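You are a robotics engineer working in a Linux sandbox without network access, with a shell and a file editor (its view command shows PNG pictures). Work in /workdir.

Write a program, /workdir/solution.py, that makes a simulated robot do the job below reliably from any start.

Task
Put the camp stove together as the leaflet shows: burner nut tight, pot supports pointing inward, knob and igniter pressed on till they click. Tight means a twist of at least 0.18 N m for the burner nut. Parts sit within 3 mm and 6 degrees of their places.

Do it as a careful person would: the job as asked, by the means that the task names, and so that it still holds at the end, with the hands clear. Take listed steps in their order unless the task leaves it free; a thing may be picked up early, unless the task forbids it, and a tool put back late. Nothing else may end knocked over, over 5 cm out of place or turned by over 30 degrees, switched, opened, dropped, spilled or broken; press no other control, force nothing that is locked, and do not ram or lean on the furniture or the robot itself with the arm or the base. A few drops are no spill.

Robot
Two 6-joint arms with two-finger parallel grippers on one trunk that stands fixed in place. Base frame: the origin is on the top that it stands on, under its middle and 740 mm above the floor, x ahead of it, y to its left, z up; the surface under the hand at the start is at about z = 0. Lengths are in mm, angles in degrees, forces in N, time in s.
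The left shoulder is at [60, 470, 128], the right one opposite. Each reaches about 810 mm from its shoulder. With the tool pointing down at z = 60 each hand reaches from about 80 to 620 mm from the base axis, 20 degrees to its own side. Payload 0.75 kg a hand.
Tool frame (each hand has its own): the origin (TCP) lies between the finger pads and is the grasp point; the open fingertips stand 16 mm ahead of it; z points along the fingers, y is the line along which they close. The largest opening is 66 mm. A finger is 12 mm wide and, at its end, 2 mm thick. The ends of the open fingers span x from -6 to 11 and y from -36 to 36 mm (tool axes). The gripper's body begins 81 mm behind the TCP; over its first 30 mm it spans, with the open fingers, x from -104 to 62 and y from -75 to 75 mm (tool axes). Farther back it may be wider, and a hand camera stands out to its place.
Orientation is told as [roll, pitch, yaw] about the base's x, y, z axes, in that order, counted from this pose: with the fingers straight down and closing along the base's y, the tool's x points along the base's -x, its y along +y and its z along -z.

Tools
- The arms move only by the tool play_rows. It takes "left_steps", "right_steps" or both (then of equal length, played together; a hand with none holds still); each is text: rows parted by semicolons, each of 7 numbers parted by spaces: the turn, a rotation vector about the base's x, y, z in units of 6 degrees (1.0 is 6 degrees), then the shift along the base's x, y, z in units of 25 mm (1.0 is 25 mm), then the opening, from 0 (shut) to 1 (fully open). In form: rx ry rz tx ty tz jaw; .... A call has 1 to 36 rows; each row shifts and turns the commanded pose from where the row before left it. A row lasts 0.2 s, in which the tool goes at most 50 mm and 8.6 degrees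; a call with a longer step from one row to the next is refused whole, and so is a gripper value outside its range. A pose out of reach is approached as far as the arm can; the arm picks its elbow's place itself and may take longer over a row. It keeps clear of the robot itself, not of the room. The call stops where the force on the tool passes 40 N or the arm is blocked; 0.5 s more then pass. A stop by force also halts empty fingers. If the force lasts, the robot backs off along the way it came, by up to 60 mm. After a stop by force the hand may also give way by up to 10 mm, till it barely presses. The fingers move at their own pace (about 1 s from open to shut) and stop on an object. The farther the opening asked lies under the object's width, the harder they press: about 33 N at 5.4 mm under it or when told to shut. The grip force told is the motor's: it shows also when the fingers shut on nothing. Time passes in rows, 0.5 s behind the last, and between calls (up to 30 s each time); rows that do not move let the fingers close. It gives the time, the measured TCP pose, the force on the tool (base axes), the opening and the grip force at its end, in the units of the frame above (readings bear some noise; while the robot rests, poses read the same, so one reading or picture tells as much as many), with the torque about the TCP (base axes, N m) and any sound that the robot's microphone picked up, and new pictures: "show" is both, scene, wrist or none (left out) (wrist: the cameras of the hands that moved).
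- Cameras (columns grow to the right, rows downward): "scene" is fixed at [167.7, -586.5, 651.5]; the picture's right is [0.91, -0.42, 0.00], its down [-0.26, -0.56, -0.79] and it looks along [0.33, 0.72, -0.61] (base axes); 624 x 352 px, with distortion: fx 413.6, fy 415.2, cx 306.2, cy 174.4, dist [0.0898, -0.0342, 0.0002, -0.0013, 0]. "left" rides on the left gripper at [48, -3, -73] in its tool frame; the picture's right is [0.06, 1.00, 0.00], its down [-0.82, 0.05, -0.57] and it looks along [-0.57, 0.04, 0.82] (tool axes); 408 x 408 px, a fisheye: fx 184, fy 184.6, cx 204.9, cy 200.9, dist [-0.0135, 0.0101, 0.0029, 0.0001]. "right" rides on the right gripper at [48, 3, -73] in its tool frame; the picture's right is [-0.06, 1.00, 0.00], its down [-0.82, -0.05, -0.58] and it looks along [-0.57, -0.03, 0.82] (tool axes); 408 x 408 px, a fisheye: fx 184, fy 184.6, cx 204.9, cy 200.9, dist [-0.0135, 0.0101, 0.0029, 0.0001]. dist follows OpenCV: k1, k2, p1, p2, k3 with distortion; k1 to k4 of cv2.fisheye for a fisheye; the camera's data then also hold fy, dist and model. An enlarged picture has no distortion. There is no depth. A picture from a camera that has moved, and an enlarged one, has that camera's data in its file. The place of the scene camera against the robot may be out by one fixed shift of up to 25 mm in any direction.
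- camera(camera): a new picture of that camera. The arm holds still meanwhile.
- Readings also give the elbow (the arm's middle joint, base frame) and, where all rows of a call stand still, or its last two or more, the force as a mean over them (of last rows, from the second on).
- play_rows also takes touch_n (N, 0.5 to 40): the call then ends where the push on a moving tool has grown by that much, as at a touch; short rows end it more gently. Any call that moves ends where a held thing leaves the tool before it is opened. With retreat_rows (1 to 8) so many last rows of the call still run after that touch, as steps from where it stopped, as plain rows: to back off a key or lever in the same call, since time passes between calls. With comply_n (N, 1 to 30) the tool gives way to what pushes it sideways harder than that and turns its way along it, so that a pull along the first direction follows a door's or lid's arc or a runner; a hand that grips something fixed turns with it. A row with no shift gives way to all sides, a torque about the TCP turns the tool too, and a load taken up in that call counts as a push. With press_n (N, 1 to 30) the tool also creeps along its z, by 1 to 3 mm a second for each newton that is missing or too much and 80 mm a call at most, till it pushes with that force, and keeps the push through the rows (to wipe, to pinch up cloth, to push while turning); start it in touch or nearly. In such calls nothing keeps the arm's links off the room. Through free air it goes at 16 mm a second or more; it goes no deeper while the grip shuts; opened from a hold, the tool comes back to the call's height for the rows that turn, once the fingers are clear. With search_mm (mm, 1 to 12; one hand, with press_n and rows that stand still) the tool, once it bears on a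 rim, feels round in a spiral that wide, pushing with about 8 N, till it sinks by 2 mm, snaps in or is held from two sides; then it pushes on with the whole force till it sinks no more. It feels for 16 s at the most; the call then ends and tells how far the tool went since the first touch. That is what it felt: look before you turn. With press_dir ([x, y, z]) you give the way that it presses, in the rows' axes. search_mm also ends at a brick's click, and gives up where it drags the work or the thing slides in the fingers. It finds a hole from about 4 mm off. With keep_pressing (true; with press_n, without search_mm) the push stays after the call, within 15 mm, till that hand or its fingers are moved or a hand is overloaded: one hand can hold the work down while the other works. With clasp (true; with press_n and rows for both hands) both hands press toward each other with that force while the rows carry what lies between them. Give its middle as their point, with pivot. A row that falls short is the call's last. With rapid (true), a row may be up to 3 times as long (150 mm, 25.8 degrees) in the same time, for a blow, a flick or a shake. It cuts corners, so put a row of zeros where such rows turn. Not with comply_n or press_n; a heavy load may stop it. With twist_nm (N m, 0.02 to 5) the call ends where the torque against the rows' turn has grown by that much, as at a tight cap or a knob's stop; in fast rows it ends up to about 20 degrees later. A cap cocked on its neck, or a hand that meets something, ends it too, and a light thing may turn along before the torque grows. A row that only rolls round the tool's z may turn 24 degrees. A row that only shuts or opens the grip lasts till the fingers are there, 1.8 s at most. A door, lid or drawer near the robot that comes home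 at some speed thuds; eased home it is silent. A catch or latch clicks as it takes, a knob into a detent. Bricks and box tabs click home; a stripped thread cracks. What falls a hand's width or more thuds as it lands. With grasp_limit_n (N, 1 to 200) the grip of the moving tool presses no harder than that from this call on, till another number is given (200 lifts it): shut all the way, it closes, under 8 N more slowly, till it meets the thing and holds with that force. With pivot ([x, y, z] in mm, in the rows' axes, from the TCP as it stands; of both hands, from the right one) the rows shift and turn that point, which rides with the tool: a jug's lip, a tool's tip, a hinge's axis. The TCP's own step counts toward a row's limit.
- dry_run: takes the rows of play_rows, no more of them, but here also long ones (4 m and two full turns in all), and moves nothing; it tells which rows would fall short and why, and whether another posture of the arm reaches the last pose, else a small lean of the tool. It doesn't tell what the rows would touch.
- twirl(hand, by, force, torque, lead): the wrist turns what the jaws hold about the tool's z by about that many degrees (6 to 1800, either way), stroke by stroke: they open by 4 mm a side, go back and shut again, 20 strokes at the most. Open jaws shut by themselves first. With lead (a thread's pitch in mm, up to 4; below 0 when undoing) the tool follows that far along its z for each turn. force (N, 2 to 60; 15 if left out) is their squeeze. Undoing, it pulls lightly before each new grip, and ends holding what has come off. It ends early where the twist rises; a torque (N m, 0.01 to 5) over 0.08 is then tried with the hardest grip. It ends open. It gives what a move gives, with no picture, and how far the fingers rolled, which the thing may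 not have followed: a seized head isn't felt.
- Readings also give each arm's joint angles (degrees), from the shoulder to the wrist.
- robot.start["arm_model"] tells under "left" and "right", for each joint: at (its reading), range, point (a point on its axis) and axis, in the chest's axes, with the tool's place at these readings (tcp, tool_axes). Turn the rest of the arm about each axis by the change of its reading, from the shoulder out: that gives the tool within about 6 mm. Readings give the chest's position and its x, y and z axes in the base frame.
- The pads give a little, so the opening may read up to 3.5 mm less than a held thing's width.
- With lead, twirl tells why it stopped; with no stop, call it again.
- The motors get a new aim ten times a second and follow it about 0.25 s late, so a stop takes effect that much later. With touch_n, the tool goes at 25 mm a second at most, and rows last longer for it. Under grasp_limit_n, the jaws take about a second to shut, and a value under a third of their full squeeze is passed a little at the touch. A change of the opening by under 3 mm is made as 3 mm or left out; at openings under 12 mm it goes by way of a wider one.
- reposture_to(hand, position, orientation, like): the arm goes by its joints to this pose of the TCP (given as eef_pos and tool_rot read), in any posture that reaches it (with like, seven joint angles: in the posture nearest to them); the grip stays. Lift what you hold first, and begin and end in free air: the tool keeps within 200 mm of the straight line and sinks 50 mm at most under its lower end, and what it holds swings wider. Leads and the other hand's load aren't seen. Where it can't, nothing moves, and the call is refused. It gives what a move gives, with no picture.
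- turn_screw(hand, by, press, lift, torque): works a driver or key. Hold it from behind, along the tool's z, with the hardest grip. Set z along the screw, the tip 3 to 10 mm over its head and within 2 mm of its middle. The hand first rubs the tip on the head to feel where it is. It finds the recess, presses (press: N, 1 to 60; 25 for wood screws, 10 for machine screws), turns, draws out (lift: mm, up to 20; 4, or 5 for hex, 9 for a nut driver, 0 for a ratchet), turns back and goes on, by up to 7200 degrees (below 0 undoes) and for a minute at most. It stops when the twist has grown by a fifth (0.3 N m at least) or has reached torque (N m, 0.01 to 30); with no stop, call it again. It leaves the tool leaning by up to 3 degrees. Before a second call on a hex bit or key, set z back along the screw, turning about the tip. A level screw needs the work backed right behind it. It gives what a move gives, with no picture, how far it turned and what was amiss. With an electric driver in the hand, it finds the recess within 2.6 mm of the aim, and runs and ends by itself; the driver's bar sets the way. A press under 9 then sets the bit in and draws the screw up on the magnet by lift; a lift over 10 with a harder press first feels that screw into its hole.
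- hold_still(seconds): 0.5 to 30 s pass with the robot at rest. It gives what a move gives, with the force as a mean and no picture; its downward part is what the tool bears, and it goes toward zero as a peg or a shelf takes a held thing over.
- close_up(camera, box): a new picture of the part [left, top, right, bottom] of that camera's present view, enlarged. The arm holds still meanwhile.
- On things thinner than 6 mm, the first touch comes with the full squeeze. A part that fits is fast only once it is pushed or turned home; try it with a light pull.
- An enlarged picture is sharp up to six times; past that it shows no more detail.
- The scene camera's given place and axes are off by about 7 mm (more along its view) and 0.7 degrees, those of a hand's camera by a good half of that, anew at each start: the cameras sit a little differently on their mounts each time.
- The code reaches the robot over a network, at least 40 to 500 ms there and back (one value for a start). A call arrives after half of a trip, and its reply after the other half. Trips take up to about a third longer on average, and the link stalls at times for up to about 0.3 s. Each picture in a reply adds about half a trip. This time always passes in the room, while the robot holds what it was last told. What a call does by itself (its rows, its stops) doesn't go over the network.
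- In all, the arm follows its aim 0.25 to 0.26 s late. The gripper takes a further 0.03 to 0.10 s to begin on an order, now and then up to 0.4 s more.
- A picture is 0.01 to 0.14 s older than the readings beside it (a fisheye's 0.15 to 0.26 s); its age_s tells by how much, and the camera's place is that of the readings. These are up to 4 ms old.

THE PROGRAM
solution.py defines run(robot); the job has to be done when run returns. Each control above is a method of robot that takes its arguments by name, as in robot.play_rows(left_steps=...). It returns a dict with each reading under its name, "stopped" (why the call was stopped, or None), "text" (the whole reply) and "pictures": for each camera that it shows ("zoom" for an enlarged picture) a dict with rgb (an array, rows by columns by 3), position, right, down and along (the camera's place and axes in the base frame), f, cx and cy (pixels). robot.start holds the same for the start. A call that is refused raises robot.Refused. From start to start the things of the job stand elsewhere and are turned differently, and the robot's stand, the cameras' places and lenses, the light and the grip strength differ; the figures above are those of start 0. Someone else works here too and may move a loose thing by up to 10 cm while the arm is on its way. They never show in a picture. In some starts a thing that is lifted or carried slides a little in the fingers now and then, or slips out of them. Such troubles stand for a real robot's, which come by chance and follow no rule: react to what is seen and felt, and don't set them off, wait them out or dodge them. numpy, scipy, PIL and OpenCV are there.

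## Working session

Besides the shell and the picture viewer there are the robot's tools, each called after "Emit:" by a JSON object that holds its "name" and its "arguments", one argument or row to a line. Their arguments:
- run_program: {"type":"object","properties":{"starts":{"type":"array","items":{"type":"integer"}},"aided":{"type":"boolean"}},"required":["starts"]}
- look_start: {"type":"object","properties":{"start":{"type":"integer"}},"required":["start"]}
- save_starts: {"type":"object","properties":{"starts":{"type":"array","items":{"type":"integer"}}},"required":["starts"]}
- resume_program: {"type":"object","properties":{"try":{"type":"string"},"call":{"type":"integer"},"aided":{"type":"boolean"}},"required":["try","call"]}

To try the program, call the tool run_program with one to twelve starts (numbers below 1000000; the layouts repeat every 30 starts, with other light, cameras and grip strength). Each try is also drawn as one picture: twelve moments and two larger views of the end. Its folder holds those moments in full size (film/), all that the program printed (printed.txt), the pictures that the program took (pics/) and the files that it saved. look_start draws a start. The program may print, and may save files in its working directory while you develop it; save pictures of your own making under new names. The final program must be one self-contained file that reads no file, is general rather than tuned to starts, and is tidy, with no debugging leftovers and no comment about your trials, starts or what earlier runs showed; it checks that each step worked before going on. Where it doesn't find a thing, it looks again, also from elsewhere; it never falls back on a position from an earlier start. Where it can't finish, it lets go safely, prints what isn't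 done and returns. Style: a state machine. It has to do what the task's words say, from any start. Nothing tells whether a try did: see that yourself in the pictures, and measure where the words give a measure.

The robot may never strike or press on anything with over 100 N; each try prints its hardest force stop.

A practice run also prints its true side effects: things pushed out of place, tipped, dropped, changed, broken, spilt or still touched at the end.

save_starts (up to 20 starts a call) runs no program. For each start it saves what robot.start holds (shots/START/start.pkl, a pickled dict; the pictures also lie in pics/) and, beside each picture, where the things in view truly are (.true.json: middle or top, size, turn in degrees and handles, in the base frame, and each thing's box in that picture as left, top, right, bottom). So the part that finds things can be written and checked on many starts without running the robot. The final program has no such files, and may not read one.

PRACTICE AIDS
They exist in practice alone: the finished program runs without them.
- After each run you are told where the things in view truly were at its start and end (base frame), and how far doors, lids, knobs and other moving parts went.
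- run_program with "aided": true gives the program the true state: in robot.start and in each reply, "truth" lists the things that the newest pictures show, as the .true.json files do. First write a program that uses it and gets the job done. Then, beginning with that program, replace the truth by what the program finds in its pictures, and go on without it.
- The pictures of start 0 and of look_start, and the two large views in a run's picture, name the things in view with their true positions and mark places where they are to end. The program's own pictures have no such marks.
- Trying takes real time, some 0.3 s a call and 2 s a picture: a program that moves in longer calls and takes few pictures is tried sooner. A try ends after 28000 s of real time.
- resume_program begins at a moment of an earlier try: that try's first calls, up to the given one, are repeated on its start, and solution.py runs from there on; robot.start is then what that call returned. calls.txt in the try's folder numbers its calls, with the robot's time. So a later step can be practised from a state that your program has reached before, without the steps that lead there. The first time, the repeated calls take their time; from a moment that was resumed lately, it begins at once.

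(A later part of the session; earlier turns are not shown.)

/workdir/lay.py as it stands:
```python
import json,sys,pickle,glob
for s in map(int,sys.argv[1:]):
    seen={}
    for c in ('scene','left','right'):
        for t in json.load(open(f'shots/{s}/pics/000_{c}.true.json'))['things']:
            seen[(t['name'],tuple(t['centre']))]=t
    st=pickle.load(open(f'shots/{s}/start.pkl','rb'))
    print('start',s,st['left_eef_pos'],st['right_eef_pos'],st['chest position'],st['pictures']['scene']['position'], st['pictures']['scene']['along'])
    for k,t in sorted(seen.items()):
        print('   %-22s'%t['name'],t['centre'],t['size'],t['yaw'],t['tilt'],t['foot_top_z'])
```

```bash
cd /workdir && python3 maps.py && python3 lay.py 0 6 && cat runs/010_start10/printed.txt | cut -c1-220 | tail -60
```

```text
0 post [472.  90.] L 560 R 695 tab dir 149 13
1 post [348. -93.] L 633 R 474 tab dir 8 14
2 post [181.  39.] L 447 R 523 tab dir -75 14
3 post [186.  88.] L 402 R 572 tab dir 4 14
4 post [198. 138.] L 359 R 624 tab dir -62 14
5 post [ 430. -100.] L 680 R 523 tab dir -180 14
6 post [343. -22.] L 567 R 530 tab dir -179 14
7 post [329. -96.] L 626 R 461 tab dir 176 13
8 post [ 380. -131.] L 681 R 466 tab dir 93 14
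9 post [314. -11.] L 544 R 525 tab dir -174 14
10 post [301. -56.] L 579 R 479 tab dir 177 14
11 post [330.   0.] L 542 R 542 tab dir -180 14
12 post [432. -77.] L 661 R 541 tab dir 89 14
13 post [458. -15.] L 627 R 605 tab dir 108 14
14 post [232. 102.] L 406 R 597 tab dir -163 14
start 0 [296.7, 191.9, 258.7] [268.1, -106.6, 274.2] [0.1, -0.0, 128.1] [ 167.7 -586.5  651.5] [ 0.3293  0.7168 -0.6146]
   brass air collar       [229.0, 30.0, 9.0] [24.0, 23.0, 18.0] 9.0 0 [0.0, 18.0]
   burner nut             [534.0, 325.0, 6.0] [26.0, 25.0, 12.0] 3.0 0 [0.0, 12.0]
   camp stove base        [452.0, 102.0, 43.0] [160.0, 206.0, 85.0] -121.0 0 [0.0, 85.0]
   copper burner head     [503.0, -64.0, 12.0] [38.0, 36.0, 23.0] -4.0 0 [0.0, 23.0]
   flame disc             [203.0, 301.0, 5.0] [46.0, 44.0, 9.0] -80.0 0 [0.0, 9.0]
   pot support            [359.0, -166.0, 43.0] [40.0, 5.0, 74.0] 93.0 0 [6.0, 80.0]
   pot support            [363.0, -234.0, 43.0] [40.0, 5.0, 74.0] -87.0 0 [6.0, 80.0]
   pot support            [424.0, -162.0, 43.0] [40.0, 5.0, 74.0] 93.0 0 [6.0, 80.0]
   pot support            [428.0, -230.0, 43.0] [40.0, 5.0, 74.0] -87.0 0 [6.0, 80.0]
   push igniter           [302.0, -147.0, 10.0] [20.0, 20.0, 33.0] 57.0 90 [-3.0, 23.0]
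   red gas knob           [480.0, 349.0, 10.0] [30.0, 30.0, 19.0] 175.0 0 [0.0, 19.0]
   slotted wooden block   [426.0, -196.0, 10.0] [150.0, 180.0, 20.0] -87.0 0 [0.0, 20.0]
   wind guard             [295.0, 286.0, 7.0] [58.0, 58.0, 13.0] -124.0 0 [0.0, 13.0]
start 6 [375.6, 181.3, 217.0] [341.6, -86.9, 244.8] [-0.1, -0.1, 127.9] [-511.   618.2  850.2] [ 0.6126 -0.535  -0.5818]
   brass air collar       [83.0, 107.0, 9.0] [24.0, 23.0, 18.0] 147.0 0 [0.0, 18.0]
   burner nut             [340.0, 273.0, 6.0] [26.0, 25.0, 12.0] 68.0 0 [0.0, 12.0]
   camp stove base        [320.0, -22.0, 43.0] [160.0, 206.0, 85.0] -89.0 0 [0.0, 85.0]
   copper burner head     [182.0, 195.0, 12.0] [38.0, 36.0, 23.0] 1.0 0 [0.0, 23.0]
   flame disc             [134.0, 10.0, 5.0] [46.0, 44.0, 9.0] -2.0 0 [0.0, 9.0]
   leaflet                [583.0, 125.0, 133.0] [420.0, 193.0, 265.0] -85.0 0 [0.0, 265.0]
   pot support            [266.0, -215.0, 43.0] [40.0, 5.0, 74.0] 96.0 0 [6.0, 80.0]
   pot support            [273.0, -282.0, 43.0] [40.0, 5.0, 74.0] -84.0 0 [6.0, 80.0]
   pot support            [330.0, -207.0, 43.0] [40.0, 5.0, 74.0] 96.0 0 [6.0, 80.0]
   pot support            [338.0, -275.0, 43.0] [40.0, 5.0, 74.0] -84.0 0 [6.0, 80.0]
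   push igniter           [359.0, -132.0, 10.0] [20.0, 20.0, 33.0] -167.0 90 [0.0, 20.0]
   red gas knob           [410.0, 239.0, 10.0] [30.0, 30.0, 19.0] -68.0 0 [0.0, 19.0]
   slotted wooden block   [334.0, -241.0, 10.0] [150.0, 180.0, 20.0] -84.0 0 [0.0, 20.0]
   wind guard             [325.0, 135.0, 7.0] [58.0, 58.0, 13.0] 6.0 0 [0.0, 13.0]
[265 377s] in hand 0.70 [ 0.29 -0.9  -0.44  0.98 -0.01  0.22] [ 5.34 -0.38 72.42] F [ 0.5  0.4 -5. ] T [ 0.17 -0.17  0.  ] w 4.2 33.0
[269 382s] first 0.7100833626176851 0.7888757225141786 0.8539513419008392 [-0.07 -0.03 -0.1 ]
[277 391s]   aim (0, 0) trims 4 lands [-0.03  0.44  0.18  0.32  0.28  0.  ] h 4.0 0.70 0.73 0.90 [-0.03 -0.07 -0.13] [ 5.53 -0.26 71.64]
[284 399s]   aim (0, 0) trims 4 lands [-0.21  0.68  0.38 -0.27 -0.07 -0.  ] h 5.4 0.72 0.75 0.87 [ 0.   -0.07 -0.13] [ 5.61 -0.14 71.29]
[291 406s]   aim (0, 0) trims 4 lands [-0.19  0.55  0.27  0.34 -0.25 -0.  ] h 5.9 0.71 0.76 0.89 [-0.1  -0.13 -0.11] [ 5.62 -0.16 71.23]
[292 409s] SINK (0, 0) [-1.48  0.37  0.24  0.44 -0.72 -4.56] F [-2.9 -4.9  0.5] T [ 0.06  0.02 -0.03] w 4.2 33.1
[302 421s]   aim (0.4, 0) trims 4 lands [ 0.49 -0.1  -0.23  1.13 -0.3   0.  ] h 4.4 0.69 0.79 0.92 [-0.24 -0.02 -0.11] [ 5.58 -0.15 71.25]
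[309 428s]   aim (0.4, 0) trims 4 lands [ 0.57 -0.03  0.34 -0.1  -0.4  -0.  ] h 5.0 0.72 0.79 0.91 [-0.1   0.03 -0.13] [ 5.56 -0.07 71.36]
[316 436s]   aim (0.4, 0) trims 4 lands [ 0.55  0.03 -0.02  0.52 -0.14  0.  ] h 6.8 0.72 0.80 0.91 [-0.07 -0.12 -0.11] [ 5.6  -0.08 71.17]
[317 439s] SINK (0.4, 0) [ 0.35 -0.09 -0.04  0.39  2.22  1.56] F [-3.  -3.4  8. ] T [-0.05 -0.03 -0.05] w 4.2 33.1
[327 450s]   aim (-0.4, 0) trims 4 lands [ 0.22 -0.14  0.12  0.3  -0.01  0.  ] h 4.0 0.72 0.75 0.89 [-0.09 -0.01 -0.13] [ 5.61 -0.07 71.15]
[334 457s]   aim (-0.4, 0) trims 4 lands [ 0.28 -0.17  0.   -0.74 -0.1  -0.  ] h 4.5 0.73 0.78 0.90 [-0.13  0.14 -0.12] [ 5.59 -0.12 71.22]
[341 464s]   aim (-0.4, 0) trims 4 lands [ 0.18 -0.16  0.13 -0.42 -0.03  0.  ] h 5.1 0.72 0.76 0.86 [-0.16  0.01 -0.13] [ 5.61 -0.07 71.2 ]
[342 468s] SINK (-0.4, 0) [-0.71 -0.31  0.1   0.18 -0.49 -2.44] F [-0.7 -1.1  1.9] T [-0.05  0.06 -0.04] w 4.2 33.0
[354 481s]   aim (0.8, 0) trims 4 lands [ 0.03 -0.39 -0.13  0.16  0.65 -0.  ] h 2.3 0.70 0.77 0.93 [-0.07 -0.03 -0.1 ] [ 5.66 -0.13 71.16]
[361 489s]   aim (0.8, 0) trims 4 lands [-0.22 -0.47 -0.2   0.29 -0.57 -0.  ] h 2.5 0.69 0.79 0.94 [-0.17  0.03 -0.1 ] [ 5.68  0.02 71.15]
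[368 496s]   aim (0.8, 0) trims 4 lands [-0.4  -0.81 -0.68  1.96 -2.5  -0.  ] h 2.3 0.69 0.87 0.90 [-0.12 -0.11 -0.1 ] [ 6.15 -0.11 70.94]
[369 499s] SINK (0.8, 0) [-0.69 -0.73 -0.5   1.24 -0.95 -2.19] F [-2.8 -3.5  0.4] T [ 0.13 -0.12  0.04] w 4.2 33.3
[377 508s]   aim (-0.8, 0) trims 4 lands [ 0.15  0.45  0.14 -1.38  0.04 -0.  ] h 3.6 0.71 0.72 0.91 [-0.03  0.   -0.11] [ 5.73 -0.26 71.26]
[384 515s]   aim (-0.8, 0) trims 4 lands [0.16 0.42 0.28 0.03 0.4  0.  ] h 5.2 0.72 0.77 0.87 [-0.11 -0.11 -0.12] [ 5.79 -0.13 71.09]
[391 523s]   aim (-0.8, 0) trims 4 lands [ 0.04  0.52  0.33 -0.79  0.2  -0.  ] h 5.2 0.71 0.74 0.88 [-0.08 -0.07 -0.11] [ 5.75 -0.12 71.28]
[392 526s] SINK (-0.8, 0) [-0.84  0.27  0.31  0.29 -0.01 -2.08] F [-1.3 -1.4  2.1] T [-0.13  0.12 -0.02] w 4.2 32.7
[400 534s]   aim (1.4, 0) trims 4 lands [ 0.18  0.17  0.04  1.39 -0.05  0.  ] h 4.1 0.68 0.76 0.92 [-0.1  -0.07 -0.12] [ 5.87 -0.17 71.24]
[401 537s] SINK (1.4, 0) [-0.01  0.05  0.13  1.3   1.1   0.74] F [-5.4 -6.7  4.3] T [ 0.04  0.   -0.02] w 4.2 32.9
[409 546s]   aim (-1.4, 0) trims 4 lands [ 0.13  0.04  0.07 -1.19  1.02  0.  ] h 4.4 0.74 0.78 0.82 [-0.13  0.05 -0.12] [ 5.81 -0.03 71.31]
[416 553s]   aim (-1.4, 0) trims 4 lands [ 0.11 -0.1   0.37 -1.5   0.93 -0.  ] h 5.5 0.73 0.74 0.83 [-0.11  0.02 -0.1 ] [ 5.78 -0.05 71.24]
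[423 560s]   aim (-1.4, 0) trims 4 lands [ 0.06 -0.16  0.71 -2.05  0.69 -0.  ] h 7.5 0.70 0.71 0.84 [ 0.03  0.   -0.13] [ 5.78  0.   71.43]
[424 563s] SINK (-1.4, 0) [-0.93 -0.32  0.7  -2.03  0.57  1.52] F [-3.1 -5.   5.2] T [-0.05  0.08  0.02] w 4.2 33.1
[432 572s]   aim (0, 0) trims 4 lands [ 0.6  -0.18 -0.12  0.55  2.14  0.  ] h 5.1 0.72 0.79 0.80 [-0.11  0.01 -0.1 ] [ 5.83 -0.03 71.23]
[439 579s]   aim (0, 0) trims 4 lands [ 0.13  0.17 -0.21 -0.09 -0.36  0.  ] h 5.8 0.74 0.79 0.88 [-0.02 -0.04 -0.13] [ 5.86 -0.1  71.13]
[446 586s]   aim (0, 0) trims 4 lands [ 0.19  0.02 -0.14 -0.24 -0.31 -0.  ] h 6.7 0.70 0.82 0.89 [-0.03 -0.03 -0.13] [ 5.84 -0.11 71.23]
[447 590s] SINK (0, 0) [-0.79 -0.44 -0.06  0.45 -0.14 -1.92] F [ 0.1 -0.8  1. ] T [-0.08  0.15 -0.04] w 4.2 33.0
[457 600s]   aim (0, 0) trims 4 lands [ 0.48  0.13  0.33 -0.14  1.05  0.  ] h 3.2 0.71 0.73 0.91 [-0.18 -0.03 -0.12] [ 5.77 -0.07 71.17]
[464 608s]   aim (0, 0) trims 4 lands [ 0.33  0.05  0.09  0.31 -0.53 -0.  ] h 3.6 0.69 0.79 0.92 [-0.08 -0.09 -0.11] [ 5.78 -0.13 71.11]
[471 615s]   aim (0, 0) trims 4 lands [ 0.43  0.19 -0.27  0.5  -0.45 -0.  ] h 4.2 0.72 0.74 0.93 [-0.11 -0.07 -0.1 ] [ 5.79 -0.17 71.11]
[472 618s] SINK (0, 0) [-0.06  0.05 -0.19  0.5   0.41 -1.79] F [-0.5 -0.5  1.1] T [-0.17  0.13 -0.02] w 4.2 33.2
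[474 638s]    <play_rows> None the right tool went since the first touch: [0.2, 0.2, -0.4]
[474 638s] search [  1.14   0.59   0.19  -0.53   3.79 -14.79] F [-5.7 -5.8 15.3] T [-0.47  0.36 -0.14] w 4.5 32.7
[478 643s] [([145.0, -296.0, 43.0], 108.0, 0), ([265.0, -90.0, 61.0], -140.0, 0), ([207.0, -276.0, 43.0], 108.0, 0), ([335.0, -93.0, 61.0], -48.0, 2)] ('camp stove base', [278.0, -55.0, 43.0], -93.0, 0)
[482 655s] gas knob hover 0.86 [143.86  97.43  -1.  ]
[484 658s] gas knob pre 0.82 [143.87  97.54  -1.06]
[485 661s]  at [-0.01  0.23 -0.27]
[485 661s]  settled True [-0.01  0.23 -0.27]
[486 662s]  shut F [-0.1  0.1  7. ] T [ 0.25 -0.07  0.01] w 28.2 33.1
[487 666s]  lifted F [-1.1 -1.4 -3.9] T [-0.2   0.02  0.  ] w 28.2 32.7
[488 666s]  in hand 0.82 [ 3.27 -0.43 18.42] exp [ 2.41 -0.14 18.83] axis [ 0. -0. -1.]
[490 670s]  stove 0.93 146 [305.56 -57.7   -0.09] [-0.1  -0.15] 0.16557682245718333
[492 674s]  near 0.77 110 [-2.56 -1.13 32.19] lean 0.5 stove [305.37 -57.26   0.27] lean 0.2
[494 676s]  near 0.79 110 [ 0.09 -0.59 39.47] lean 0.2 stove [305.96 -57.11   0.02] lean 0.2
[495 679s]  entered [ 1.93 -0.08 33.36] F [-3.6 10.3  5.6] T [-0.06  0.09  0.01] w 28.2 33.1
[497 682s] press 3 [  0.54   0.35 104.87  -1.03  -0.13  25.95] F [-2.8 11.1 -0.7] T [-0.15  0.   -0.03] w 28.2 33.2 ('red gas knob', [196.0, -79.0, 37.0], 49.0, 2)
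[499 684s] press 8 [  0.39   0.04 104.89  -0.52  -0.04  21.34] F [ 0.8 -5.5 11.2] T [0.13 0.04 0.  ] w 28.2 33.1 ('red gas knob', [196.0, -79.0, 32.0], 49.0, 2)
[501 687s] press 13 [  0.14  -0.48 104.81  -0.38   0.04  21.02] F [ 1.7 -5.1 19.3] T [0.21 0.17 0.01] w 28.2 33.0 ('red gas knob', [196.0, -79.0, 32.0], 49.0, 2)
[502 690s]    <play_rows> None heard: snap
[503 690s] press 18 [  0.24  -0.27 105.11  -0.72  -0.12  20.13] F [ 0.1 -0.9 22.8] T [0.18 0.13 0.05] w 27.9 33.2 ('red gas knob', [196.0, -79.0, 31.0], 48.0, 0)
[505 693s] press 23 [  0.14  -0.48 105.11  -0.77   0.11  19.52] F [-2.8  8.9 25.2] T [-0.03 -0.07  0.01] w 27.9 32.6 ('red gas knob', [196.0, -79.0, 31.0], 45.0, 0)
[507 696s] press 28 [  0.24  -0.53 105.22  -0.87  -0.07  18.31] F [ 1.1 -5.7 36.5] T [0.15 0.24 0.03] w 27.9 33.5 ('red gas knob', [196.0, -79.0, 31.0], 45.0, 0)
[512 702s]  seated 0.87 [ 0.19  0.14 21.04] lean 0.5 stove [305.64 -57.51  -0.17]
[512 702s] ('red gas knob', [196.0, -79.0, 31.0], 45.0, 0)
cpu 17 s
```

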